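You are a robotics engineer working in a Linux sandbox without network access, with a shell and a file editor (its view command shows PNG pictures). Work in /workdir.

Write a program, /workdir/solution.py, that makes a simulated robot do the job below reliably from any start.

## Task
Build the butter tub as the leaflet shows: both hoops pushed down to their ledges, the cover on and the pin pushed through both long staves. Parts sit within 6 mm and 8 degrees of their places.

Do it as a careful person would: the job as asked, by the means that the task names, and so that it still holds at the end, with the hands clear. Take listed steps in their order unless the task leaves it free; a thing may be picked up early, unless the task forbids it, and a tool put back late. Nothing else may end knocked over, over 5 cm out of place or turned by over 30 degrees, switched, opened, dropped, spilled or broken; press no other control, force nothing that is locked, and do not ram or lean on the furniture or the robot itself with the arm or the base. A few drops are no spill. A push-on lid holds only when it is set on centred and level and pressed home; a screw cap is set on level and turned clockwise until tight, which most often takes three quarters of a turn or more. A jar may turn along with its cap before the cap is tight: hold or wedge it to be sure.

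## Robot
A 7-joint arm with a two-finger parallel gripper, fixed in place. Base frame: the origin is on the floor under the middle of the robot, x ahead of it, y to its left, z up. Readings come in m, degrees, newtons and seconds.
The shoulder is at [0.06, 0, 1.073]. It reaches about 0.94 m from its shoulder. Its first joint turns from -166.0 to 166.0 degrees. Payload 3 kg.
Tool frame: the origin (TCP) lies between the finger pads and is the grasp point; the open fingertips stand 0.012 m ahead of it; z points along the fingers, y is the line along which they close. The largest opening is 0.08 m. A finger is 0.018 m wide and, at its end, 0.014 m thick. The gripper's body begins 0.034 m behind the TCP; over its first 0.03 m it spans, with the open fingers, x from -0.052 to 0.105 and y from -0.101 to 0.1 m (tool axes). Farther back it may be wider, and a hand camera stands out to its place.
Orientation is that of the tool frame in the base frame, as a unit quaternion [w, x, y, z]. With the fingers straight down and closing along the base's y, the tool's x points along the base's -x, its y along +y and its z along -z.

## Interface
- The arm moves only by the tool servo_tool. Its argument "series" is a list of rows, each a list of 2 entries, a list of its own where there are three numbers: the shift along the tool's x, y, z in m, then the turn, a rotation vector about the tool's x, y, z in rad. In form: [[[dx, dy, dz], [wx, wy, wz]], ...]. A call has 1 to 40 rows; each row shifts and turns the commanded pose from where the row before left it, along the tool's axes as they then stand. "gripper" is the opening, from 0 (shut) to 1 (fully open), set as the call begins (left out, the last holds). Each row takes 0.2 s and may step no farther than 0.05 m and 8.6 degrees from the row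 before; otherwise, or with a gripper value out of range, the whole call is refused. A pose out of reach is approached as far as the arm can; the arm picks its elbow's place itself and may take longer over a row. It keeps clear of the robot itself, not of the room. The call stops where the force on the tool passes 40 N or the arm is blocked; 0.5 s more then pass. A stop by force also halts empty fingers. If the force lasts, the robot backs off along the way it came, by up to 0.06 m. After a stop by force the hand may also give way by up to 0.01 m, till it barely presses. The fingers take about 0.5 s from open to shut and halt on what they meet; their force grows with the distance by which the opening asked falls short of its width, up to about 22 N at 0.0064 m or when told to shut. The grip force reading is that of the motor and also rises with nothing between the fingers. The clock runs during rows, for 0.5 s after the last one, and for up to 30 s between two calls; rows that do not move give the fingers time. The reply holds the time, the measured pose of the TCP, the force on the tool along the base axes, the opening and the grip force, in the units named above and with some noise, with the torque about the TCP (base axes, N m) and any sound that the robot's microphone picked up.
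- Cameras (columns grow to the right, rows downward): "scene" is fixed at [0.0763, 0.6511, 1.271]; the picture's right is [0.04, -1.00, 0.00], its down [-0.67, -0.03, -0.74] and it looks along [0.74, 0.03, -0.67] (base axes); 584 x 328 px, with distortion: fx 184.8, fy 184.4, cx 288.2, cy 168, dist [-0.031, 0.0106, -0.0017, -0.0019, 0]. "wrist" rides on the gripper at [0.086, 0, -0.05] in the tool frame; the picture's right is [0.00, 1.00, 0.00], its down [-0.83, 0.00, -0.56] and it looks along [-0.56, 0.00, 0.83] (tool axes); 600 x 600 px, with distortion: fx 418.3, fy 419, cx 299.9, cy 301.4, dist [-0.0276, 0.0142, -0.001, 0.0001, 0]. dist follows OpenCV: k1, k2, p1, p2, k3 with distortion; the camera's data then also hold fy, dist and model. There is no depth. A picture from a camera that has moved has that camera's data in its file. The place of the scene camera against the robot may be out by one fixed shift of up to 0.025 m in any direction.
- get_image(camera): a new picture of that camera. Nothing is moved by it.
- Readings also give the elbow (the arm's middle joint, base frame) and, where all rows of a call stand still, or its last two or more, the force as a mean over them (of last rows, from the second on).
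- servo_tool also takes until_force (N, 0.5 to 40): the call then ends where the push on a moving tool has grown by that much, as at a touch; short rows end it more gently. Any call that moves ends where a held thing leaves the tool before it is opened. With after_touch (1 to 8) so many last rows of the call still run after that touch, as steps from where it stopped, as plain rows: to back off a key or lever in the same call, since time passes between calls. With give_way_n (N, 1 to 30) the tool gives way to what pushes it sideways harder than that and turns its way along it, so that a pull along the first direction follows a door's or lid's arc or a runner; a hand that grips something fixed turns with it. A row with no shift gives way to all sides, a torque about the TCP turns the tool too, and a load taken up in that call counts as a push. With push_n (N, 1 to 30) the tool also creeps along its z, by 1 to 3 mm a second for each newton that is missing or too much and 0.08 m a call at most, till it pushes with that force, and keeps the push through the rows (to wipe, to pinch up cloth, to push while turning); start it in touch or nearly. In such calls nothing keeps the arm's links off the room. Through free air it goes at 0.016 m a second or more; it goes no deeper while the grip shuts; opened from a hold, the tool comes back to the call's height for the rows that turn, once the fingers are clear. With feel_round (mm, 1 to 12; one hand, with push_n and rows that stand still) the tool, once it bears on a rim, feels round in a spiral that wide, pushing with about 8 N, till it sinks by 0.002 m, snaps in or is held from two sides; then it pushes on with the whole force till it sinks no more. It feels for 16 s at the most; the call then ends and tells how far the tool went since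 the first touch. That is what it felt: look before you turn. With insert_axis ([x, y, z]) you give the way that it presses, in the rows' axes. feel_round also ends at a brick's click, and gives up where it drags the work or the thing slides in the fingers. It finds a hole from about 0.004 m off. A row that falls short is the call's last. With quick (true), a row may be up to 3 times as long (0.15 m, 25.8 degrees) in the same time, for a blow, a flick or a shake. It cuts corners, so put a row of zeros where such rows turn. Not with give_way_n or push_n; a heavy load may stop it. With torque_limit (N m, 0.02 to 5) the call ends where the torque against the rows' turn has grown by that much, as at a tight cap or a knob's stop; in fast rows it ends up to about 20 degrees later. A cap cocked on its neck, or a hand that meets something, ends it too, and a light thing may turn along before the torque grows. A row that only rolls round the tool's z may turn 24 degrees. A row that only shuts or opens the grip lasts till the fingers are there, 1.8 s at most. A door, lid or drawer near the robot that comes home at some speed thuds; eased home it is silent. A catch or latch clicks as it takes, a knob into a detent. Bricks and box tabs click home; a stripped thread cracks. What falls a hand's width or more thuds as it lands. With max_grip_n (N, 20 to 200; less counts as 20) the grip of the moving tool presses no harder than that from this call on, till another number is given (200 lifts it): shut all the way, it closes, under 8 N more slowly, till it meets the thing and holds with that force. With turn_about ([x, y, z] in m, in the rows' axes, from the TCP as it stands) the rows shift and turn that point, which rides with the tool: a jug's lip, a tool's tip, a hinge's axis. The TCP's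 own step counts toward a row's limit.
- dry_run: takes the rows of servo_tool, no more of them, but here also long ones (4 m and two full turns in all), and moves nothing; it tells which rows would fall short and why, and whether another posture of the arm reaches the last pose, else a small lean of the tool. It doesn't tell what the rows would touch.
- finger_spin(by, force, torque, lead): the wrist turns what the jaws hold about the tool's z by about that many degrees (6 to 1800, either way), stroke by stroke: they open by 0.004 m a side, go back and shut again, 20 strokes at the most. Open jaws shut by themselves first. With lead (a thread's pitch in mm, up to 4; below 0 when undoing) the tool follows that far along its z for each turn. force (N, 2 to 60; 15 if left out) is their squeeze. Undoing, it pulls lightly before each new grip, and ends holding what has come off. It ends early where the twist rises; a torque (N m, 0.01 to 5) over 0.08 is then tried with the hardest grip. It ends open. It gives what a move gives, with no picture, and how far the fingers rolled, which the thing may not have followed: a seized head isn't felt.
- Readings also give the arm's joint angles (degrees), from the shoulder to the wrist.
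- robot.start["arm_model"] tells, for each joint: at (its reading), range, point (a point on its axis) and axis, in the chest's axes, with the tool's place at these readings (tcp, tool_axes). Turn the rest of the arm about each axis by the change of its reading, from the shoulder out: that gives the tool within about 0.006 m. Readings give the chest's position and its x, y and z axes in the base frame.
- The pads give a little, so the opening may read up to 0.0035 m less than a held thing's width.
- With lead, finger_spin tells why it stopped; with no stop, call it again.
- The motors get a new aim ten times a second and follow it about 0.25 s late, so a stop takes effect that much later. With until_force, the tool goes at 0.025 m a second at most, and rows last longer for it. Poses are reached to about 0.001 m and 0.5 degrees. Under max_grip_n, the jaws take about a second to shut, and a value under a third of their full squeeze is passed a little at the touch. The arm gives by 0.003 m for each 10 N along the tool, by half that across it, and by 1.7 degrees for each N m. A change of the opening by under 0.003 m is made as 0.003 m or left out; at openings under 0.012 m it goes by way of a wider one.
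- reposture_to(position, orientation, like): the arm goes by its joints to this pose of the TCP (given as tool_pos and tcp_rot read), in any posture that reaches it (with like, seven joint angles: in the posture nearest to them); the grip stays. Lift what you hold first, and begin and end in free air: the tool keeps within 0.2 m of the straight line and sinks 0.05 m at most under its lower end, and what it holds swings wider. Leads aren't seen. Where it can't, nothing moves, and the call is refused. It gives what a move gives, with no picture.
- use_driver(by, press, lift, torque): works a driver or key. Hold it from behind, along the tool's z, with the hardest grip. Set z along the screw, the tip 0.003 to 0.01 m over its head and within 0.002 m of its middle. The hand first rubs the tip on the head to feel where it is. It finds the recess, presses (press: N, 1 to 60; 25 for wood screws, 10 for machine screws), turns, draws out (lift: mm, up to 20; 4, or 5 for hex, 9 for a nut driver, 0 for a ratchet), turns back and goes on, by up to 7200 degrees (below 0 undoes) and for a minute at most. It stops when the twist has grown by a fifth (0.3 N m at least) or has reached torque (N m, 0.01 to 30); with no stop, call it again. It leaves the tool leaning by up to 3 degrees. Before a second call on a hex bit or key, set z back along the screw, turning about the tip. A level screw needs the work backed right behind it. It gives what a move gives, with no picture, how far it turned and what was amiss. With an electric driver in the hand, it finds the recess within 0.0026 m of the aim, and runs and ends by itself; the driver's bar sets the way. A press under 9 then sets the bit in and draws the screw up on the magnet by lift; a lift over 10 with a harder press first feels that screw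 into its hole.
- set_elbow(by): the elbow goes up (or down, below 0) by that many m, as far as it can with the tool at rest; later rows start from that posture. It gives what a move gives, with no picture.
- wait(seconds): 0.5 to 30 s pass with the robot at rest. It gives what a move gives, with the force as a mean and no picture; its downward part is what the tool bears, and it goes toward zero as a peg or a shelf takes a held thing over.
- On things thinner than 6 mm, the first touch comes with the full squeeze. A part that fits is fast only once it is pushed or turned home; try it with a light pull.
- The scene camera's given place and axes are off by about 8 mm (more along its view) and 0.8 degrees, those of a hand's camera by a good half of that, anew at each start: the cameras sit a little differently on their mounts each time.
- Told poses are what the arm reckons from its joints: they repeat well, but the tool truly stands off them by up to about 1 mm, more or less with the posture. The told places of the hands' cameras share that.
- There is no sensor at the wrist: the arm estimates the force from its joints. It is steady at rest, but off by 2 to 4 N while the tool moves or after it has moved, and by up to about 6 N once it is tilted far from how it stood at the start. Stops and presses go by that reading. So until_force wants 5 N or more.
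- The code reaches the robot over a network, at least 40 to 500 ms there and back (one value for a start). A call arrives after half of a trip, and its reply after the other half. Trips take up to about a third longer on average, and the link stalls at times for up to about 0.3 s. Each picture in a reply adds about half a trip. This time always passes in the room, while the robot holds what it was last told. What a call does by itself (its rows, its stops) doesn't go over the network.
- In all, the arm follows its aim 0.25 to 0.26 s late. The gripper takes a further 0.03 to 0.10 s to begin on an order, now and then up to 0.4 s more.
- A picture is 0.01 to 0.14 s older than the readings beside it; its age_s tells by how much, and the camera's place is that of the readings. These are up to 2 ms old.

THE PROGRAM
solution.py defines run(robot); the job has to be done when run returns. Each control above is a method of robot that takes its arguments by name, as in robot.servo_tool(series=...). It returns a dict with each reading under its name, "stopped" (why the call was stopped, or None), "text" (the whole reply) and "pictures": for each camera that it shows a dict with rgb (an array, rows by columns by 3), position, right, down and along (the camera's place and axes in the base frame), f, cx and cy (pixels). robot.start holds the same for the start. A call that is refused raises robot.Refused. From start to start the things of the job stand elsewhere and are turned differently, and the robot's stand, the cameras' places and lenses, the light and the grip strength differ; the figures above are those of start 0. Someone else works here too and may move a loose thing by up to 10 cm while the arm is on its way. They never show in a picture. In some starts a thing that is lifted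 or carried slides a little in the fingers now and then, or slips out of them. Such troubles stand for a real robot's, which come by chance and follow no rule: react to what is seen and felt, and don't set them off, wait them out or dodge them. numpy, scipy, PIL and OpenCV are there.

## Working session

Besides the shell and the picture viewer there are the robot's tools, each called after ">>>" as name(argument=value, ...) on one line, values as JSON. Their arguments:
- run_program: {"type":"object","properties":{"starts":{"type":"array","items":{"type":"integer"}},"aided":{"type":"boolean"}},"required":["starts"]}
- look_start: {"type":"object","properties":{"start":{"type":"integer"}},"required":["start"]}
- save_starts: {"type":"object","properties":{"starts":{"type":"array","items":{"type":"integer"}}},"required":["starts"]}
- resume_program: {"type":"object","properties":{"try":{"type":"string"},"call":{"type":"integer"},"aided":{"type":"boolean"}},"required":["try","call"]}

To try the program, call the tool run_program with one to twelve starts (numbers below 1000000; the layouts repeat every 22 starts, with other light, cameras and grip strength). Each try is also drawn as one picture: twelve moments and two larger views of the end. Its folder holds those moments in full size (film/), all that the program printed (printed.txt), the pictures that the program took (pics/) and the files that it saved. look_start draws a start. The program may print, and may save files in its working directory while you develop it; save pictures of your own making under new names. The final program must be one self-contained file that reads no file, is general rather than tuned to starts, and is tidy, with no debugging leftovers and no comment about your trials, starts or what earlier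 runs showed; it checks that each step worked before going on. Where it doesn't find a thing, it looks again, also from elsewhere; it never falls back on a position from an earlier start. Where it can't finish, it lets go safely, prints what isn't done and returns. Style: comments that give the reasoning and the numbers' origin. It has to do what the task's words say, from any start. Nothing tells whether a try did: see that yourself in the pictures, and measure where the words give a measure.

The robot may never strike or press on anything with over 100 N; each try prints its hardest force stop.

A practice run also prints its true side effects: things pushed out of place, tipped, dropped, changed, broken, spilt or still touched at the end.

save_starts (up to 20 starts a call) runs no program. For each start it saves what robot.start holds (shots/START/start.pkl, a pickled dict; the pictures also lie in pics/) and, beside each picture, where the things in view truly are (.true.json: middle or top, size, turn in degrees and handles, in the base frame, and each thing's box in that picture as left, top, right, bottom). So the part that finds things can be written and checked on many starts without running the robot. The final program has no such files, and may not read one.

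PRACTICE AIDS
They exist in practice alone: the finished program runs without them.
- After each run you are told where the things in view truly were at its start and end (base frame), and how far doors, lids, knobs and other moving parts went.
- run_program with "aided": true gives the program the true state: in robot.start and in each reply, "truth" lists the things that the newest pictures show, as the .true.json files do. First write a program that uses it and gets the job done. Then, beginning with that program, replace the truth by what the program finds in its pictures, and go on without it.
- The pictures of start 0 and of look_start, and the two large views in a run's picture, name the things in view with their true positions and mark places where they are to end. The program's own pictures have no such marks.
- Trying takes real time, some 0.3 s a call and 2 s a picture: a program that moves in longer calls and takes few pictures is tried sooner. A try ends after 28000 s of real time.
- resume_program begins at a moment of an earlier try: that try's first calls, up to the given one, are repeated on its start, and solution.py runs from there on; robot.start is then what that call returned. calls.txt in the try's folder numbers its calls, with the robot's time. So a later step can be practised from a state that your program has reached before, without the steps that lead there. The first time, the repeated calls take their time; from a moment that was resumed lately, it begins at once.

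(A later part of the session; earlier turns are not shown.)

```bash
cd /workdir/dev && cat src/50_finding.py
```

```text
# ------------------------------------------------------------------ finding the parts


def level_grid(middle, half, cell, z):
    ticks = np.arange(-half, half, cell)
    x, y = np.meshgrid(ticks + middle[0], ticks + middle[1])
    return np.dstack([x, y, np.full_like(x, z)]).astype(np.float32)


def peaks(image, count, apart_cells=9):
    """The highest local maxima as (row, column) pairs."""
    rows, columns = np.nonzero(image >= cv2.dilate(image, np.ones((apart_cells, apart_cells))))
    order = np.argsort(-image[rows, columns])[:count]
    return list(zip(rows[order], columns[order]))


def spot_tub(view):
    """The best match in one picture of the bottom's pale floor within its dark groove, at any distance."""
    ticks = np.arange(-18, 19) * 4.0
    r, a = np.hypot(ticks, ticks[:, None]), np.arctan2(ticks[:, None], ticks)
    sector = np.floor(a / (np.pi / 3)) % 6
    light = np.log(view.colour[..., 0] + 5)
    found = []
    for depth in 0.2 * 1.06 ** np.arange(23):
        ahead = view.eye + depth * view.T[:3, 2] / max(-view.T[2, 2], 0.5)
        grid = level_grid(ahead, 1.1 * depth, 4 * MM, view.eye[2] - depth)
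        flat = view.sample(view.pixels(grid), light)
        steps = []
        for k in range(6):
            floor, groove = (sector == k) & (r < 50) & (r > 30), (sector == k) & (r > 57) & (r < 65)
            steps.append(cv2.filter2D(flat, -1, floor / floor.sum() - groove / groove.sum()))
        # The weakest sector is left out: a stave may hide it.
        contrast = np.sort(steps, 0)[1:4].mean(0) * view.shows(grid)
        found += [(contrast[cell], grid[cell]) for cell in peaks(contrast, 2)]
    found.sort(key=lambda f: -f[0])
    floors = [rate(fit(Part(FLOOR, pose(rot(2, yaw), place - 26 * MM * UP)), [view], reaches=(10, 8, 5, 3, 2),
                       stiffness=LEVEL / 25), [view]) for _, place in found[:5] for yaw in (0, 12 * DEG, 24 * DEG)]
    best = max(floors, key=lambda floor: floor.gain)
    tub = fit(Part(BOTTOM, best.T), [view], reaches=(2, 2), stiffness=LEVEL / 25)
    tub.score = best.score
    return tub


def nearest_turn(T, like, period):
    """A symmetric part's pose, turned about its z by whole periods to lie nearest to another."""
    angle = heading(T[:3, :3].T @ like[:3, 0])
    return T @ pose(rot(2, np.round(angle / period) * period))


def lay(shape, top, views, middle, half, heights, yaws, count, without=NO_BOXES, cell=2.5 * MM):
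    """Likely poses of a level part: its edges at the height top are correlated with the pictures' edges."""
    on_top = (np.abs(shape.points[:, 2] - top) < MM) & (np.abs(shape.along[:, 2]) < 0.1)
    found = []
    for z in heights:
        grid = level_grid(middle, half, cell, z + top)
        field = np.zeros((2,) + grid.shape[:2], np.float32)
        looks = np.ones(grid.shape[:2], np.float32)
        for view in views:
            edges = view.broad_edges(without)
            for k in range(4):
                value, shown = view.evidence(grid, level_dir(k * np.pi / 4), edges)
                field[k % 2] += value if k < 2 else -value
            looks += shown
        field /= looks
        for yaw in yaws:
            xy = np.round(shape.points[on_top] @ rot(2, yaw).T / cell).astype(int)[:, :2]
            reach = np.abs(xy).max()
            angle = 2 * (heading(shape.along[on_top]) + yaw)
            match = 0
            for plane, wave in zip(field, (np.cos(angle), np.sin(angle))):
                kernel = np.zeros((2 * reach + 1,) * 2, np.float32)
                np.add.at(kernel, (xy[:, 1] + reach, xy[:, 0] + reach), wave)
                match = match + cv2.filter2D(plane, -1, kernel, borderType=cv2.BORDER_CONSTANT)
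            found += [(match[c], pose(rot(2, yaw), grid[c] - top * UP)) for c in peaks(match, count)]
    found.sort(key=lambda f: -f[0])
    parts = []
    for _, T in found:
        near = [p for p in parts if apart(T, p.T)[0] < 0.04]
        if len(parts) < count and len(near) < 3 and all(np.any(np.greater(apart(T, p.T), (0.012, 20 * DEG))) for p in near):
            parts.append(Part(shape, T))
    return parts


def showing(views, point, most=10):
    """The views that have the point in the picture, the nearest first."""
    return sorted((v for v in views if v.shows(point)), key=lambda v: norm(v.eye - point))[:most]


def space_lines(views, floor, ceiling):
    """Straight edges in space (n, 2, 3): segments paired across two views and borne out by the others."""
    f = np.linspace(0.08, 0.92, 7)[:, None]
    rays = [view.rays(view.segments) for view in views]
    planes = [unit(np.cross(r[:, 0], r[:, 1])) for r in rays]
    lines, merits = [np.zeros((0, 2, 3))], [np.zeros(0)]
    for a, view in enumerate(views):
        others = sorted((b for b, v in enumerate(views) if norm(v.eye - view.eye) > 0.03),
                        key=lambda b: norm(views[b].eye - view.eye))[:7]
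        source, ends = [np.zeros(0, int)], [np.zeros((0, 2, 3))]
        for b in others[:5]:
            slant = rays[a] @ planes[b].T
            depth = planes[b] @ (views[b].eye - view.eye) / np.where(np.abs(slant) < 1e-9, 1e-9, slant)
            z = view.eye[2] + depth * rays[a][..., 2:]
            i, j = np.nonzero(((z > floor) & (z < ceiling) & (depth > 0.08)).all(1)
                              & (np.abs(planes[a] @ planes[b].T) < np.cos(7 * DEG)))
            P = view.eye + depth[i, :, j, None] * rays[a][i]
            start, way = views[b].segments[j, 0], views[b].segments[j, 1] - views[b].segments[j, 0]
            s = dot(views[b].pixels(P) - start[:, None], way[:, None]) / dot(way, way)[:, None]
            shared = np.minimum(s[:, 1], 1) - np.maximum(s[:, 0], 0)
            keep = shared > 0.4 * np.maximum(1, s[:, 1] - s[:, 0])
            source.append(i[keep])
            ends.append(P[keep])
        source, ends = np.concatenate(source), np.concatenate(ends)
        way = ends[:, 1:] - ends[:, :1]
        points = ends[:, :1] + f * way
        found = np.zeros(len(ends))
        looks = np.zeros(len(ends))
        for b in others:
            value, shown = views[b].evidence(points, way)
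            found += np.clip(value, 0, 1).mean(1) ** 2
            looks += shown.mean(1)
        # One of the views is the pair's own, so it proves nothing.
        merit = (found - 0.8) / np.maximum(looks - 1, min(2, len(views) - 2))
        order = np.argsort(-merit)
        best = order[np.unique(source[order], return_index=True)[1]]
        best = best[merit[best] > 0.3]
        lines.append(ends[best])
        merits.append(merit[best])
    return merged(np.concatenate(lines), np.concatenate(merits))


def merged(lines, merits):
    """Drop lines that lie along a better one; gives the rest, and how many stand behind each."""
    length = norm(lines[:, 1] - lines[:, 0], axis=1)
    left, kept, votes = np.ones(len(lines), bool), [], []
    for k in np.argsort(-merits * np.sqrt(length)):
        if left[k]:
            offset = lines - lines[k].mean(0)
            s = offset @ unit(lines[k, 1] - lines[k, 0])
            same = left & ((dot(offset, offset) - s * s < (2.5 * MM) ** 2) & (np.abs(s) < length[k] / 2 + 0.012)).all(1)
            left &= ~same
            kept.append(k)
            votes.append(same.sum())
    return lines[kept], np.array(votes, int)


def rough_scores(shape, poses, fields):
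    """A quick score for many poses: the mean evidence at a few of the edge points that face the cameras."""
    i = shape.sparse
    normals, offsets = shape.normals[i], dot(shape.normals[i], shape.points[i, None])
    out = []
    for T in np.array_split(poses.astype(np.float32), len(poses) // 1500 + 1):
        turn = np.swapaxes(T[:, :3, :3], 1, 2)
        points, along = np.float32(shape.points[i]) @ turn + T[:, None, :3, 3], np.float32(shape.along[i]) @ turn
        found = total = 0
        for view, field in fields:
            eye = dot(turn, (view.eye - T[:, :3, 3])[:, None])
            facing = (eye @ normals[:, 0].T > offsets[:, 0]) | (eye @ normals[:, 1].T > offsets[:, 1])
            value, shown = view.evidence(points, along, field)
            found += np.minimum(value, 1) * facing
            total += facing * (0.25 + 0.75 * shown)
        # A guess that merely runs along one strong line must not pass for a part: its weakest region counts double.
        shares = found @ shape.regions / (total @ shape.regions + 1)
        out.append(0.6 * shares.mean(1) + 0.4 * shares.min(1))
    return np.concatenate(out)


def poses_along(shape, line, floor):
    """Poses that lay one of the shape's straight edges along a line in space, in all turns about it."""
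    length = norm(line[1] - line[0])
    along = unit(line[1] - line[0])
    frame = pose(axes(along, UP if abs(along[2]) < 0.9 else (1, 0, 0)), line.mean(0))
    poses = [np.zeros((0, 4, 4))]
    for start, end, turns in shape.anchors:
        spare = norm(end - start) - length
        if -8 * MM < spare < max(1.2 * length, 0.015):
            rolls = frame @ pose(rot(2, np.arange(turns) * 2 * np.pi / turns))
            for sign in (1, -1):
                for slide in (0,) if spare < 7 * MM else (-spare / 2, spare / 2):
                    own = pose(axes(sign * (end - start), (1, 0.01, 0)), (start + end) / 2 + slide * unit(end - start))
                    poses.append(rolls @ inv(own))
    poses = np.concatenate(poses)
    low = apply(poses, shape.points[shape.sparse])[..., 2].min(1) - floor
    return poses[(low > -7 * MM) & (low < 0.05)]


def climb(shape, poses, merit, sizes=(2.5, 2.5, 1.5, 1.5, 1)):
    """Improve rough poses by small steps (sizes, in mm) along and about each of their own axes."""
    scores = merit(poses)
    for size in sizes:
        steps = np.concatenate([np.eye(6), -np.eye(6)]) * size * MM * [1, 1, 1, 18, 18, 50]
        moves = np.array([nudged(np.eye(4), shape.middle, step) for step in steps])
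        trial = merit((poses[:, None] @ moves).reshape(-1, 4, 4)).reshape(-1, 12)
        # Try all the helpful steps at once as well.
        ahead, back = trial[:, :6], trial[:, 6:]
        helps = np.sign(ahead - back) * (np.maximum(ahead, back) > scores[:, None])
        R = from_rotvec(helps @ steps[:6, 3:])
        joint = poses @ pose(R, shape.middle - R @ shape.middle + helps @ steps[:6, :3])
        options = np.concatenate([poses[:, None] @ moves, joint[:, None], poses[:, None]], 1)
        trial = np.c_[trial, merit(joint), scores]
        poses, scores = options[np.arange(len(poses)), trial.argmax(1)], trial.max(1)
    return poses, scores


def upright_edges(fields, grid, count=25):
    """Places on a level grid above which the pictures show an upright edge.

    A standing stave is seen end on from above, so its sides seldom give long segments.
    """
    found = looks = 0
    for height in np.linspace(0.03, 0.12, 6):
        for view, field in fields.items():
            value, shown = view.evidence(grid + np.float32(height * UP), UP, field)
            found, looks = found + np.minimum(value, 1), looks + shown
    return [grid[cell] for cell in peaks(np.float32(found / (looks + 12)), count, 7)]


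def poses_standing(shape, foot, heights):
    """Poses of a stave that stands with one of its sides at this place."""
    turns = pose(rot(2, np.arange(36) * 10 * DEG))
    return np.concatenate([pose(p=(*foot[:2], z)) @ turns @ pose(p=(-4 * MM, side * 0.019, 0))
                           for z in heights for side in (-1, 1)])


def rough_guesses(shape, seeds, fields):
    """Parts with rough scores, from the best few poses of each seed (an array of poses)."""
    groups = {}
    for poses in filter(len, seeds):
        near = showing(fields, apply(poses, shape.middle[None])[:, 0].mean(0), 7)
        if len(near) > 1:
            scores = rough_scores(shape, poses, [(view, fields[view]) for view in near[:5]])
            groups.setdefault(frozenset(near), []).append(poses[np.argsort(-scores)[:4]])
    guesses = []
    for near, poses in groups.items():
        merit = partial(rough_scores, shape, fields=[(view, fields[view]) for view in near])
        guesses += [Part(shape, T, score) for T, score in zip(*climb(shape, np.concatenate(poses), merit))]
    return guesses


HALF_TURNS = (np.eye(3), rot(0, np.pi), rot(2, np.pi), rot(1, np.pi))


def turned_staves(shape, middle):
    """The four ways in which a stave may fill the same slab; middle is the pose of the slab's middle."""
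    return [Part(shape, middle @ pose(R) @ pose(p=(-4.5 * MM, 0, -shape.height / 2))) for R in HALF_TURNS]


def slab(stave):
    return stave.T @ pose(p=(4.5 * MM, 0, stave.shape.height / 2))


def best_turn(stave, views, cover):
    """Fit all four ways of lying. The best one comes back, with its lead over the next as a share."""
    rivals = [rate(fit(p, views, cover, (4, 3, 2, 2)), views, cover) for p in turned_staves(stave.shape, slab(stave))]
    rivals.sort(key=lambda p: -p.gain)
    rivals[0].lead = (rivals[0].gain - rivals[1].gain) / max(rivals[0].gain, 100)
    return rivals[0]


def clash(part, others, depth=2.5 * MM):
    """Whether the part would reach into one of the others."""
    fixed = solid(others)
    return len(fixed) > 0 and gaps(placed(part.T, part.shape.core), fixed).min() < -depth


def find_board(tub, views):
    """The board lies under the tub, square with one of the floor's ten flats, unless the tub was moved."""
    turns = np.arange(10) * 36 * DEG
    for guess in (lambda: [Part(BOARD, tub.T @ pose(rot(2, turn))) for turn in turns],
                  lambda: lay(BOARD, RACK_HEIGHT * MM, views, tub.middle, 0.5, [tub.T[2, 3]], np.arange(180) * 2 * DEG, 12)):
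        boards = [rate(fit(board, views, reaches=(5, 4, 3, 2, 2), stiffness=LEVEL), views) for board in guess()]
        board = max(boards, key=lambda b: b.gain)
        if board.score > 0.35:
            return board
    return None


def slid_poses(part, views, count=8):
    """Likely poses of a part that may have been slid by up to 0.12 m and turned by up to 32 degrees."""
    shifts = level_grid((0, 0), 0.12, 3 * MM, 0)
    fields = [(view, view.broad_edges(), seen(part, view)[::4]) for view in views]
    found = []
    for T in part.T @ pose(rot(2, np.arange(-32, 33, 4) * DEG)):
        merit = sum(view.evidence(shifts[:, :, None] + np.float32(apply(T, part.shape.points[i])),
                                  part.shape.along[i] @ T[:3, :3].T, field)[0].sum(2) for view, field, i in fields)
        found += [(merit[cell], shifted(T, shifts[cell])) for cell in peaks(np.float32(merit), 2)]
    return [T for _, T in sorted(found, key=lambda f: -f[0])[:count]]


def unexplained(lines, parts, within=3 * MM):
    """Which lines do not run along or within one of the parts."""
    if not len(lines) or not parts:
        return np.ones(len(lines), bool)
    points = lines[:, :1] + np.linspace(0.1, 0.9, 5)[:, None] * (lines[:, 1:] - lines[:, :1])
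    return (point_gaps(points.reshape(-1, 3), boxes_of(parts)).min(1).reshape(-1, 5) > within).mean(1) > 0.3


def find_staves(lines, views, known, floor, grid, wanted):
    """Up to so many staves that the known parts leave unexplained; those found first may hide the later ones."""
    staves = []
    lines = lines[(norm(lines[:, 1] - lines[:, 0], axis=1) > 0.022) & (lines[..., 2].max(1) > floor + 3 * MM)]
    tried = []
    for attempt in range(4):
        lines = lines[unexplained(lines, known + staves, 2.5 * MM)]
        taken = grown(boxes_of(small(known + staves)), 1.5 * MM)
        fields = {view: view.broad_edges(taken) for view in views}
        feet = upright_edges(fields, grid) if attempt else []
        guesses = []
        for shape in (SHORT, LONG):
            seeds = [poses_along(shape, line, floor) for line in lines]
            seeds += [poses_standing(shape, foot, (floor, floor + BOARD_THICKNESS)) for foot in feet]
            guesses += rough_guesses(shape, seeds, fields)
        count, misses = len(staves), 0
        for guess in sorted(guesses, key=lambda g: -g.score):
            if guess.score < 0.15 or misses >= (25 if attempt else 3) or len(staves) >= wanted:
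                break
            if clash(guess, known + staves) or any(same_slab(guess, p, 6 * MM, 15 * DEG) for p in tried):
                continue
            start, stave = Part(guess.shape, guess.T), settle(guess, views, known + staves)
            if stave:
                staves.append(stave)
            else:
                misses += 1
                tried += [start] * (attempt > 0)
        if len(staves) >= wanted or (attempt and len(staves) == count):
            break
    return staves


def busy_share(stave, views, cover):
    """The share of the stave's broad faces on which the views show edges; a true stave's faces are plain."""
    y, z = np.meshgrid((-9, -3, 3, 9), [h for h in np.r_[14:46:6, 63:90:6, 106:146:6] if h * MM < stave.shape.height - 0.01])
    busy = []
    for view in views:
        facing = unit(apply(inv(stave.T), view.eye) - stave.shape.middle)[0]
        if abs(facing) > 0.55:
            x = (facing > 0) * np.where(z < 53, 14, np.where(z < 96, 11, 8))
            points = apply(stave.T, np.c_[x.ravel(), y.ravel(), z.ravel()] * MM)
            u = view.pixels(points[view.shows(points) & ~hidden(view.eye, points, cover)])
            busy += list(view.lookup(view.gradient[0], u) > 3.5 * view.grain)
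    return np.mean(busy) if len(busy) >= 20 else 0.0


def find_leaflet(lines, board):
    """The leaflet's stand as a part with one box: its page is the sloping plane that holds the most line length."""
    floor = board.T[2, 3] - BOARD_THICKNESS
    lines = lines[(apply(inv(board.T), lines.mean(1))[:, 1] > 0.12) & (lines[..., 2].mean(1) > floor + 0.015)]
    length = norm(lines[:, 1] - lines[:, 0], axis=1)
    best, most = None, 0.5
    for yaw in np.arange(-40, 41, 1.0) * DEG:
        for slope in np.arange(14, 47, 2.0) * DEG:
            R = board.T[:3, :3] @ rot(2, yaw) @ rot(0, -slope)
            depth = lines @ R[:, 1]
            on = np.abs(depth[:, 0] - depth[:, 1]) < 4 * MM
            near = np.abs(depth[on, 0] - depth[on, :1]) < 3 * MM
            if on.any() and (near @ length[on]).max() > most:
                most = (near @ length[on]).max()
                best = R, lines[on][near[(near @ length[on]).argmax()]].reshape(-1, 3) @ R
    if best is None:
        return None
    R, on = best
    # An A3 page, 420 by 297 mm: what has not been seen of its width may lie on either side.
    left, right = on[:, 0].min() / MM, on[:, 0].max() / MM
    depth = np.median(on[:, 1])
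    foot = (floor - R[2, 1] * depth) / R[2, 2] / MM
    page = box((min(left, right - 420) - 8, max(right, left + 420) + 8), (depth / MM - 5, depth / MM + 150), (foot - 20, foot + 310))
    return Part(Shape("leaflet", [outline(rectangle((0, 10), (0, 10)), 0)], [page], [page]), pose(R))


def settle(guess, views, others):
    """The stave that a guess comes to, of whichever kind and way of lying fits best; None if the fit is poor."""
    near = showing(views, guess.middle, 7)
    if len(near) < 2:
        return None
    cover = near_boxes(guess, near, solid(others))
    if rate(fit(guess, near, cover, (4, 3, 2)), near, cover).score < 0.35:
        return None
    stave = best_turn(guess, near, cover)
    # The other kind shares one end with it.
    kind = LONG if stave.shape is SHORT else SHORT
    for end in (0, stave.shape.height - kind.height):
        other = rate(fit(Part(kind, stave.T @ pose(p=(0, 0, end))), near, cover, (3, 2)), near, cover)
        if other.gain > 0.6 * stave.gain:
            stave = max(stave, best_turn(other, near, cover), key=lambda p: p.gain)
    sure = stave.score > 0.48 and stave.lead > 0.1 and busy_share(stave, near, cover) < 0.25
    return stave if sure and not clash(stave, others, 1.5 * MM) else None


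def same_slab(a, b, distance, angle):
    A, B = slab(a), slab(b)
    return (a.shape is b.shape and norm(A[:3, 3] - B[:3, 3]) < distance
            and np.abs(dot(A[:3, :3].T, B[:3, :3].T)).min() > np.cos(angle))


def solid(parts):
    """The boxes within the parts: what lies behind them is hidden for certain."""
    return np.concatenate([NO_BOXES] + [placed(p.T, p.shape.core) for p in parts])


def small(parts):
    """The parts whose images may be blanked out in a search: all but the board and the leaflet, which lie behind others."""
    return [p for p in parts if p.shape.size < 0.15]


def best_of(guesses, views, others, reaches=(7, 5, 3, 2, 2)):
    """Fit the guesses; the best one that is well borne out and takes no other part's room, or None."""
    found = []
    for guess in guesses:
        near = showing(views, guess.middle, 6)
        if len(near) > 1 and not clash(guess, others, 6 * MM):
            cover = near_boxes(guess, near, solid(others))
            if rate(fit(guess, near, cover, reaches), near, cover).score > 0.4 and not clash(guess, others):
                found.append(guess)
    return max(found, key=lambda p: p.score, default=None)


def find_flat(shape, views, others, middle, half, floor):
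    """A hoop or the cover, lying on the table, on the board, or across the board's edge."""
    yaws = np.arange(18) * 10 * DEG if shape is COVER else [0]
    taken = grown(boxes_of(small(others)), 1.5 * MM)
    guesses = lay(shape, 17 * MM, views, middle, half, floor + np.array([1, 10, 18]) * MM, yaws, 9, taken)
    found = best_of([Part(shape, guess.T) for guess in guesses], views, others)
    # Across the board's edge, or tipped onto its rim, the part leans by up to 12 degrees. One rim may
    # also be taken for the other, so the likeliest places are tried at more heights and leans.
    tips = [nudged(np.eye(4), shape.middle, np.r_[0, 0, 0, 9 * DEG * level_dir(k * np.pi / 3)]) for k in range(6)]
    for guess in ([found] if found else []) + guesses[:4]:
        if found and found.score > 0.6:
            break
        level = pose(axes(UP, guess.T[:3, 0]), np.r_[guess.middle[:2], floor + BOARD_THICKNESS])
        trials = [shifted(level, z * MM * UP) for z in (-10, -4, 0, 6)] + [shifted(level, -2 * MM * UP) @ tip for tip in tips]
        found = max(filter(None, [found, best_of([Part(shape, T) for T in trials], views, others)]),
                    key=lambda p: p.score, default=None)
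    return found


def dull_rods(views, middle, half, z, without, cell=2.5 * MM):
    """Poses of a level pin at this height along the dullest narrow strips, with the head at either end."""
    grid = level_grid(middle, half, cell, z)
    found = looks = 0
    for view in views:
        pixels = view.pixels(grid)
        shown = view.lookup(view.uncovered(view.free.copy(), without), pixels) * np.float32(norm(view.eye - grid, axis=2) ** -3)
        found, looks = found + view.sample(pixels, view.dullness) * shown, looks + shown
    flat = np.where(looks > 0, found / np.maximum(looks, 1e-6), np.nan).astype(np.float32)
    best, yaws = np.zeros(flat.shape, np.float32), np.zeros(flat.shape)
    for yaw in np.arange(60) * 3 * DEG:
        step = np.round(level_dir(yaw + np.pi / 2)[1::-1] * 0.012 / cell).astype(int)
        ridge = np.minimum(flat - np.roll(flat, step, (0, 1)), flat - np.roll(flat, -step, (0, 1)))
        xy = np.round(np.linspace(-0.08, 0.08, 64)[:, None] * level_dir(yaw)[:2] / cell).astype(int)
        kernel = np.zeros((2 * np.abs(xy).max() + 1,) * 2, np.float32)
        np.add.at(kernel, tuple((xy[:, ::-1] + np.abs(xy).max()).T), 1)
        match = cv2.filter2D(np.tanh(np.nan_to_num(ridge) / 0.5), -1, kernel, borderType=cv2.BORDER_CONSTANT)
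        best, yaws = np.maximum(best, match), np.where(match > best, yaw, yaws)
    return [pose(axes(side * level_dir(yaws[cell]), -UP), grid[cell]) @ pose(p=-PIN.middle)
            for cell in peaks(best, 8, 21) for side in (-1, 1)]


def settle_pin(T, views, cover):
    """The pin that a guess comes to; the guess is also tried slid along its length and tipped."""
    merit = partial(pin_scores, views=views, cover=cover)
    poses = pose(axes(T[:3, 2], (1e-3, 0, -1)), T[:3, 3]) @ np.array([
        nudged(np.eye(4), PIN.middle, np.array([0, 0, slide * MM, 0, tip * DEG, 0]))
        for slide in range(-36, 37, 4) for tip in (0, -7, 7, -16, 16)])
    poses, scores = climb(PIN, poses[np.argsort(-merit(poses))[:2]], merit, (3, 3, 2, 2, 1, 1))
    return rate(fit(Part(PIN, poses[scores.argmax()]), views, cover, (3, 2, 2)), views, cover)


def find_pins(views, others, middle, half, floor):
    """What may be the pin, on the table, on the board, on its rests or leaning on something; the likeliest first."""
    pins = []
    for z in (7, 17, 27, 40):
        for T in dull_rods(views, middle, half, floor + z * MM, boxes_of(small(others))):
            guess = Part(PIN, T)
            near = showing(views, guess.middle, 6)
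            if len(near) > 1:
                pins.append(settle_pin(T, near, near_boxes(guess, near, solid(others))))
    return sorted((p for p in pins if p.score > 0.36 and p.middle[2] > floor and not clash(p, others)), key=lambda p: -p.score)
```

```bash
cd /workdir/dev && cat src/60_motion.py src/90_job.py devkit.py
```

```text
# ------------------------------------------------------------------ moving the arm


class Trouble(Exception):
    """A step did not go as planned; the caller looks again and tries anew."""


class Arm:
    """The robot's controls in terms of poses in the base frame."""

    def __init__(self, robot):
        self.robot = robot
        self.mount = Mount()
        self.aim = np.eye(4)
        self.note(robot.start)

    def note(self, reply):
        w, x, y, z = reply["tcp_rot"]
        self.T = pose(Rotation.from_quat([x, y, z, w]).as_matrix(), reply["tool_pos"])
        self.q = np.array(reply["joint angles"]) * DEG
        self.opening = reply["finger_gap"]
        self.force = np.array(reply.get("mean force", reply["force"]))
        self.stopped = reply["stopped"]
        # Rows count from the commanded pose, which the tool follows to within 1 mm and 0.5 degrees.
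        if self.stopped or np.any(np.greater(apart(self.aim, self.T), (1.6 * MM, 0.8 * DEG))):
            self.aim = self.T

    def call(self, control, aim, **arguments):
        try:
            reply = getattr(self.robot, control)(**arguments)
        except self.robot.Refused as refusal:
            raise Trouble(f"{control} was refused: {refusal}") from refusal
        self.aim = aim
        self.note(reply)

    def servo(self, *goals, step=0.04, turn=8 * DEG, rest=0, **options):
        """Straight ways from goal to goal, in rows of 0.2 s, and so many rows at rest after them."""
        way = [self.aim]
        for goal in goals:
            way += list(between(way[-1], goal, step, turn))
        way = np.array(way + way[-1:] * rest)
        moves = inv(way[:-1]) @ way[1:]
        rows = np.stack([moves[:, :3, 3], to_rotvec(moves[:, :3, :3])], 1).round(7).tolist()
        for first in range(0, len(rows), 40):
            self.call("servo_tool", way[min(first + 40, len(rows))], series=rows[first:first + 40], **options)
            if self.stopped:
                break

    def grip(self, opening, **options):
        self.servo(rest=1, gripper=float(np.clip(opening / FULL_OPENING, 0, 1)), **options)

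    def swing(self, q):
        """Go by the joints. Pieces of 80 degrees at most keep the tool on the way that was checked; refused ones are halved."""
        longest = 80 * DEG
        while True:
            pieces = np.ceil(np.abs((q - self.q) * [1, 1, 1, 1, 1, 1, 0.5]).max() / longest + 1e-9)
            via = self.q + (q - self.q) / pieces
            T = tool_pose(via)
            x, y, z, w = Rotation.from_matrix(T[:3, :3]).as_quat().tolist()
            try:
                self.call("reposture_to", T, position=T[:3, 3].tolist(), orientation=[w, x, y, z],
                          like=(via / DEG).tolist())
            except Trouble:
                if longest < 15 * DEG:
                    raise
                longest /= 2
                continue
            if self.stopped or np.abs(self.q - via).max() > 0.5 * longest:
                raise Trouble(f"the arm did not swing as asked: {self.stopped}")
            if pieces == 1:
                return

    def feel(self, *goals, force=7, step=0.005):
        """Go gently till a touch; gives how far short of the last goal the tool has stopped."""
        self.servo(*goals, step=step, until_force=force)
        return apart(self.T, goals[-1])[0]

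    def picture(self, with_fingers=False):
        # A picture may be 0.14 s older than its readings, so the hand has to be at rest.
        self.servo(rest=1)
        return View(self.robot.get_image(camera="wrist")["pictures"]["wrist"], self.mount,
                    None if with_fingers else self.opening)


def room_on_way(q, tool, obstacles, far=0.03):
    """The least gap of the tool's boxes and the wrist's links over a run of postures."""
    boxes = np.concatenate([placed(tool_pose(q), tool), link_boxes(q)], -3)
    return gaps(boxes, obstacles, far).min()


def joint_line(a, b):
    n = int(np.ceil(np.abs(b - a).max() / (4 * DEG))) + 2
    return np.linspace(a, b, n)


def straight_way(q, goal, tool, obstacles, margin):
    """The postures of a straight servo move if it keeps the margin, or half the gap at its ends; else None."""
    way = follow(q, between(tool_pose(q), goal, 0.02, 8 * DEG))
    if way is None:
        return None
    ends = room_on_way(np.array([q, way[-1]]), tool, obstacles, 0.04)
    return way if room_on_way(way, tool, obstacles) >= min(margin, ends / 2, ends - 0.5 * MM) else None


def ways_up(q, tool, obstacles):
    """Postures that a straight move up from q reaches, lowest first; far out it also draws the hand in."""
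    T = tool_pose(q)
    inward = unit((SHOULDER - T[:3, 3]) * [1, 1, 0])
    found = [q]
    for rise in (0.05, 0.1, 0.16, 0.22, 0.3):
        for pull in (0, 0.35, 0.8, -0.4):
            way = straight_way(q, shifted(T, rise * (UP + pull * inward)), tool, obstacles, 0.01)
            if way is not None:
                found.append(way[-1])
                break
    return found


def route(start, goal, tool, obstacles):
    """A clear way between two postures: [] for a straight move, else the postures between which to swing."""
    way = straight_way(start, tool_pose(goal), tool, obstacles, 0.02)
    if way is not None and np.abs(way[-1] - goal)[3:].max() < 8 * DEG:
        return []
    ups, downs = ways_up(start, tool, obstacles), ways_up(goal, tool, obstacles)
    pairs = sorted(((i, j) for i in range(len(ups)) for j in range(len(downs))), key=sum)
    # The way may lead through a posture with the hand high, level and drawn in.
    high = np.array([(start[0] + goal[0]) / 2, -10 * DEG, 0, 95 * DEG, 0, 95 * DEG, (start[6] + goal[6]) / 2])
    routes = [[ups[i], downs[j]] for i, j in pairs] + [[ups[i], high, downs[j]] for i, j in pairs[::-1][:4]]
    rooms = []
    for stops in routes:
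        rooms.append(min(room_on_way(joint_line(a, b), tool, obstacles, 0.05) for a, b in zip(stops, stops[1:])))
        if rooms[-1] > 0.035:
            return stops
    return routes[np.argmax(rooms)] if max(rooms) > 0.015 else None


def travel(arm, q, goal, tool, obstacles):
    """Bring the tool to the goal pose in about the posture q."""
    stops = route(arm.q, q, tool, obstacles)
    if stops is None:
        raise Trouble("no clear way for the arm")
    if stops:
        if np.abs(stops[0] - arm.q).max() > 1e-6:
            arm.servo(tool_pose(stops[0]))
        for stop in stops[1:]:
            if not arm.stopped:
                arm.swing(stop)
    if not arm.stopped and np.any(np.greater(apart(arm.T, goal), (1.5 * MM, 1 * DEG))):
        arm.servo(goal)
    if arm.stopped or apart(arm.T, goal)[0] > 6 * MM:
        raise Trouble(f"the arm did not get there: {arm.stopped}")


def viewpoints(arm, eye, target, tool, obstacles, rolls=None):
    """Postures that put the camera at the eye, looking at the target, the nearest first."""
    look = unit(target - eye)
    base = axes(look, np.cross(eye - SHOULDER, UP))
    found = []
    for roll in np.arange(-180, 180, 20) * DEG if rolls is None else rolls:
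        T = pose(base @ rot(2, roll), eye) @ inv(CAMERA)
        q = postures(T)
        if len(q):
            cost = posture_cost(q) + 0.5 * np.abs((q - arm.q) * [1, 1, 1, 1, 1, 1, 0.6]).max(1)
            found.append((cost.min(), q[cost.argmin()], T))
    found.sort(key=lambda f: f[0])
    return (f for f in found if room_on_way(f[1], tool, obstacles) > 0.02)


def look(arm, eye, target, obstacles, rolls=None):
    """Take a picture from about this eye: nearer the robot or higher where it has to be. None if there is no way."""
    tool = hand_boxes(arm.opening)
    inward = unit((SHOULDER - eye) * [1, 1, 0])
    for pull, rise in ((0, 0), (0, 0.04), (0.05, 0), (0.05, 0.06), (0.1, 0), (0.1, 0.1), (0.16, 0.03), (0.24, 0.03)):
        for _, (_, q, T) in zip(range(2), viewpoints(arm, eye + pull * inward + rise * UP, target, tool, obstacles, rolls)):
            try:
                travel(arm, q, T, tool, obstacles)
            except Trouble:
                continue
            return arm.picture()
    return None


# ------------------------------------------------------------------ the job


class Job:
    def __init__(self, robot):
        self.arm = Arm(robot)
        self.scene = Scene(self.arm)
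        self.hand = Hand(self.scene)

    def make(self, move, goals):
        """Make a planned move from what a close look shows. Gives the place that the part went to, if it was carried."""
        scene, hand, part = self.scene, self.hand, move.part
        views = scene.check(part)
        if move.plan is None:
            hand.slide(move, views)
            scene.check(part)
            return None
        place = move.plan[1].place
        places = [goal for goal in goals if goal.name == place.name] or [place]
        move = carry(scene, part, places)
        if not move:
            raise Trouble(f"seen closely, the {part.shape.name} cannot be taken as planned")
        hand.take(part, move.plan[0], views)
        return hand.put(places)

    def at_a_loss(self, shape):
        """With no move to make, look closely at the parts of this kind, for they may be false finds, and then everywhere."""
        for part in [p for p in self.scene.loose if p.shape is shape]:
            self.scene.check(part)
        self.scene.look_everywhere()
        raise Trouble(f"no {shape.name} can be taken")

    def recover(self):
        """After a trouble, what the hand holds is put somewhere safe, and the tub is looked at anew."""
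        scene, hand = self.scene, self.hand
        if not hand.part:
            return
        for choose in (stations, lying_places):
            if hand.part:
                places = choose(scene, hand.part)
                for place in places:
                    place.cost += 10 * norm(place.T[:3, 3] - hand.part.middle)
                with reported():
                    hand.put(places)
        if hand.part:
            hand.put_anyhow()
        self.check_tub()

    def check_tub(self):
        """Look whether the staves stand in their places; in doubt, look again from all sides."""
        scene = self.scene
        scene.sort_out()
        views = scene.look_into_tub()
        doubtful = scene.review_tub(views, 0.3) and LIGHT_HOOP not in scene.built
        if doubtful or not all(scene.update(scene.built[shape], views) for shape in (COVER, PIN) if shape in scene.built):
            scene.look_round(scene.tub.middle)
        scene.sort_out()

    def straighten_staves(self):
        """A stave that leans inward by over 2.5 degrees is in its neighbour's way, so it is set upright."""
        scene = self.scene
        for k, stave in scene.built.items():
            place = groove_place(scene, k, 0.7)
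            if apply(inv(place.T) @ stave.T, stave.shape.height * UP)[0] < -0.045 * stave.shape.height:
                self.hand.straighten(stave, place)

    def next_stave(self):
        """One move toward the next stave of the leaflet: the two long ones, those at the back, those in front.

        Of the short ones, those beside a long one come first, while their other side is still free.
        """
        scene = self.scene
        empty = [k for k in (0, 5, 1, 4, 2, 3, 6, 9, 7, 8) if k not in scene.built]
        shape = stave_for(empty[0])
        goals = [place for k in (empty[:1] if shape is SHORT else empty) if stave_for(k) is shape
                 for place in groove_places(scene, k)]
        move = (not scene.built and clearing_move(scene)) or next_move(scene, shape, goals)
        place = self.make(move or self.at_a_loss(shape), goals)
        if place and place.name is not None:
            self.check_tub()
            self.straighten_staves()

    def fit_part(self, shape):
        """One move toward putting a hoop, the cover or the pin on the tub."""
        scene = self.scene
        if shape is PIN:
            scene.look_at_holes()
        goals = final_places(scene, shape)
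        if self.make(next_move(scene, shape, goals) or self.at_a_loss(shape), goals) in goals:
            self.check_tub()

    def push_hoop(self, shape):
        """A hoop that is pushed on one side locks, so it is pushed from four sides in turn, till it is felt on its ledge on all."""
        scene, heights = self.scene, []
        for sides in 3 * [(234, 252, 270), (54, 72, 90), (306, 288, 270), (126, 108, 90)]:
            heights.append(self.hand.push_hoop(shape, sides))
            felt = [height for height in heights[-4:] if height is not None]
            if len(heights) >= 4 and felt and max(felt) < 2.5 * MM:
                break
        else:
            raise Trouble(f"the {shape.name} does not go down to its ledge")
        if max(felt) < -4 * MM:
            scene.forget(scene.built[shape])
            scene.look_round(scene.tub.middle)
            raise Trouble(f"the {shape.name} is not on the tub")
        scene.pushed.add(shape)
        for k in range(10):
            scene.built[k].T = groove_place(scene, k, HOOPED_LEAN).T
        self.check_tub()

    def steps_left(self):
        """What the leaflet still asks for, in its order: the words for each step and the way to get on with it."""
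        scene = self.scene
        steps = [("finding the parts", scene.survey, self.scene.surveyed),
                 ("the staves", self.next_stave, all(k in scene.built for k in range(10)))]
        for shape in HOOPS + (COVER, PIN):
            steps.append((f"putting the {shape.name} on", partial(self.fit_part, shape), shape in scene.built))
            if shape in HOOPS:
                steps.append((f"pushing the {shape.name} down", partial(self.push_hoop, shape), shape in scene.pushed))
        return [(words, step) for words, step, done in steps if not done]

    def build(self):
        """The job takes some 30 moves. It is given up after 200, or after 25 without progress."""
        best, idle = np.inf, 0
        for _ in range(200):
            left = self.steps_left()
            still = len(left) - len(self.scene.built)
            best, idle = min(best, still), (idle + 1) * (still >= best)
            if not left or idle > 25:
                break
            with reported():
                left[0][1]()
            with reported():
                self.recover()


@contextmanager
def reported():
    """Whatever goes wrong in a step is told, and the job goes on from a new look."""
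    try:
        yield
    except Exception as trouble:
        print(f"{type(trouble).__name__}: {trouble}.")


def run(robot):
    job = Job(robot)
    job.build()
    with reported():
        job.hand.withdraw()
    left = [words for words, _ in job.steps_left()]
    print(f"Not done: {', '.join(left)}." if left else "The tub is built.")
# ---- development only
import io, os, pickle, time, json
np.set_printoptions(precision=4, suppress=True, linewidth=170)
SH = {s.name: s for s in (SHORT, LONG, LIGHT_HOOP, DARK_HOOP, COVER, PIN, BOTTOM, BOARD)}


class Counted:
    def __init__(self, robot, n=0):
        self.r, self.n, self.start, self.Refused, self.last, self.truth = robot, n, robot.start, robot.Refused, robot.start, {}

    def __getattr__(self, name):
        f = getattr(self.r, name)

        def g(**kw):
            out = f(**kw)
            self.n += 1
            self.last = out if 'clock' in out else self.last
            return out
        return g


class Saver(pickle.Pickler):
    def persistent_id(self, o):
        if isinstance(o, Shape) and o.name in SH: return ('shape', o.name)
        if isinstance(o, Counted): return ('robot', '')
        if isinstance(o, View): return ('view', '')
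        if isinstance(o, type) and o.__name__ in globals() and globals()[o.__name__] is o and o.__module__ == Shape.__module__: return ('class', o.__name__)


def checkpoint(obj, robot, name=''):
    with open(f'cp_{robot.n}.pkl', 'wb') as f:
        Saver(f, 2).dump(obj)
    print('checkpoint', robot.n, name, 't=%.0f' % robot.last['clock'], 'cpu=%.0f' % time.process_time())


def restore(path, robot):
    class Loader(pickle.Unpickler):
        def persistent_load(self, k):
            return {'shape': lambda: SH[k[1]], 'robot': lambda: robot, 'view': lambda: None, 'class': lambda: globals()[k[1]]}[k[0]]()
    job = Loader(open(path, 'rb')).load()
    for k, v in (('phantoms', []), ('rounds', 0)): job.scene.__dict__.setdefault(k, v)
    for p in job.scene.parts(): p.__dict__.setdefault('doubts', 0)
    return job


def describe(scene, p):
    T = inv(scene.board.T) @ p.T
    return f"{p.shape.name} s{p.score:.2f} at {(apply(T, p.shape.middle) * 1e3).round(1)} base {p.middle.round(4)} tilt {np.degrees(np.arccos(np.clip(T[2, 2], -1, 1))):.1f} x.up {T[2, 0]:.2f}"


def err(arm, T):
    return f"err {((arm.T[:3, 3] - T[:3, 3]) * 1e3).round(2)} {(to_rotvec(arm.T[:3, :3] @ T[:3, :3].T) / DEG).round(2)} F {arm.force.round(1)} gap {arm.opening * 1e3:.1f} {arm.stopped}"


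def trace(robot):
    """Log the main steps without any debugging in the program proper."""
    def t(): return '[%d t%.0f c%.0f]' % (robot.n, robot.last['clock'], time.process_time())
    def loc(scene, T, shape):
        m = apply(inv(scene.board.T) @ T, shape.middle) * 1e3
        return '(%.0f,%.0f,%.0f)' % tuple(m)
    def dT(A, B):
        D = inv(A) @ B
        return f"{(D[:3, 3] * 1e3).round(1)} {(to_rotvec(D[:3, :3]) / DEG).round(1)}"
    def wrap(cls, name, before=None, after=None):
        f = getattr(cls, name)
        def g(self, *a, **k):
            ctx = before(self, *a, **k) if before else None
            out = f(self, *a, **k)
            if after: after(self, ctx, out, *a, **k)
            return out
        setattr(cls, name, g)
    def b_make(job, move, goals):
        pl = move.plan[1].place if move.plan else None
        print(t(), 'MOVE', move.part.shape.name, loc(job.scene, move.part.T, move.part.shape), 'up', move.part.T[2, :3].round(2), '->', 'slide' if pl is None else getattr(pl.name, 'name', pl.name), loc(job.scene, move.end, move.part.shape), 'c%.1f' % total_cost(move.plan))
    wrap(Job, 'make', b_make)
    wrap(Hand, 'take', lambda h, p, hold, v: print('  take w%.0f' % (hold.width * 1e3), 'at', (hold.grasp[:3, 3] * 1e3).round(0), 'way', hold.grasp[:3, 2].round(2), 'down %.2f' % (hold.T @ hold.grasp)[2, 2], 'shallow' * int(hold.shallow)))
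    wrap(Arm, 'feel', None, lambda a, c, out, *g, **k: (a.stopped or out > 1.5e-3) and print('   feel short %.1f F' % (out * 1e3), a.force.round(1), str(a.stopped)[:50]))
    wrap(Hand, 'glance', None, lambda h, c, out, p, v: print('   glance', (apply(out, p.middle) - p.middle).round(4) * 1e3))
    wrap(Hand, 'measure', lambda h: h.grip, lambda h, c, out: print('   ' + t(), 'in hand gap %.1f' % (h.arm.opening * 1e3), bool(out), dT(c, h.grip)))
    wrap(Scene, 'update', lambda s, p, *a: p.T, lambda s, c, out, p, v, *a: (not out or p not in s.built.values() or p.shape not in STAVES or np.any(np.greater(apart(c, p.T), (0.002, 0.025)))) and print('   update', p.shape.name, out, 's%.2f' % p.score, len(v), dT(c, p.T)))
    wrap(Scene, 'refit_tub', lambda s, *a: s.tub.T, lambda s, c, out, *a: print('   tub', out, 's%.2f' % s.tub.score, dT(c, s.tub.T)))
    wrap(Scene, 'search', None, lambda s, c, out, v: print(t(), 'SEARCH', len(v), 'missing', {k.name: s.missing(k) for k in KIT if s.missing(k)}, 'strays', len(s.strays)))
    def tops(s):
        return ' '.join('%d:%.2f(%.1f,%.1f)' % (k, p.score, *(apply(inv(groove_place(s, k).T) @ p.T, p.shape.height * UP)[:2] * 1e3)) for k, p in sorted((k, p) for k, p in s.built.items() if p.shape in STAVES))
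    wrap(Scene, 'review_tub', None, lambda s, c, out, *a: print('  TUB doubt', out, tops(s)))
    wrap(Hand, 'push_hoop', None, lambda h, c, out, shape, sides: print('  ' + t(), 'PUSH', shape.name, sides[0], None if out is None else round(out * 1e3, 1)))
    wrap(Hand, 'enter', None, lambda h, c, out, *a: out or print('  ' + t(), 'ENTER FAILED'))
    wrap(Job, 'recover', None, lambda j, c, out: checkpoint(j, robot))
    wrap(Hand, 'straighten', lambda h, p, pl: print('  STRAIGHTEN', pl.name, dT(pl.T, p.T)))
    wrap(Arm, 'call', None, lambda a, c, out, ctl, aim, **k: a.stopped and 'changed b' not in str(a.stopped) and print('  ' + t(), 'STOP', ctl, a.force.round(1), a.stopped))
    @contextmanager
    def rep():
        try: yield
        except Trouble as e: print(t(), 'Trouble:', e)
        except Exception:
            import traceback; print(t(), 'BUG', traceback.format_exc())
    globals()['reported'] = rep
    g = globals(); hp = g['held_pose']
    def held(*a):
        out = hp(*a); print('   held s%.2f' % (out.score if out else 0), end=''); return out
    g['held_pose'] = held
```

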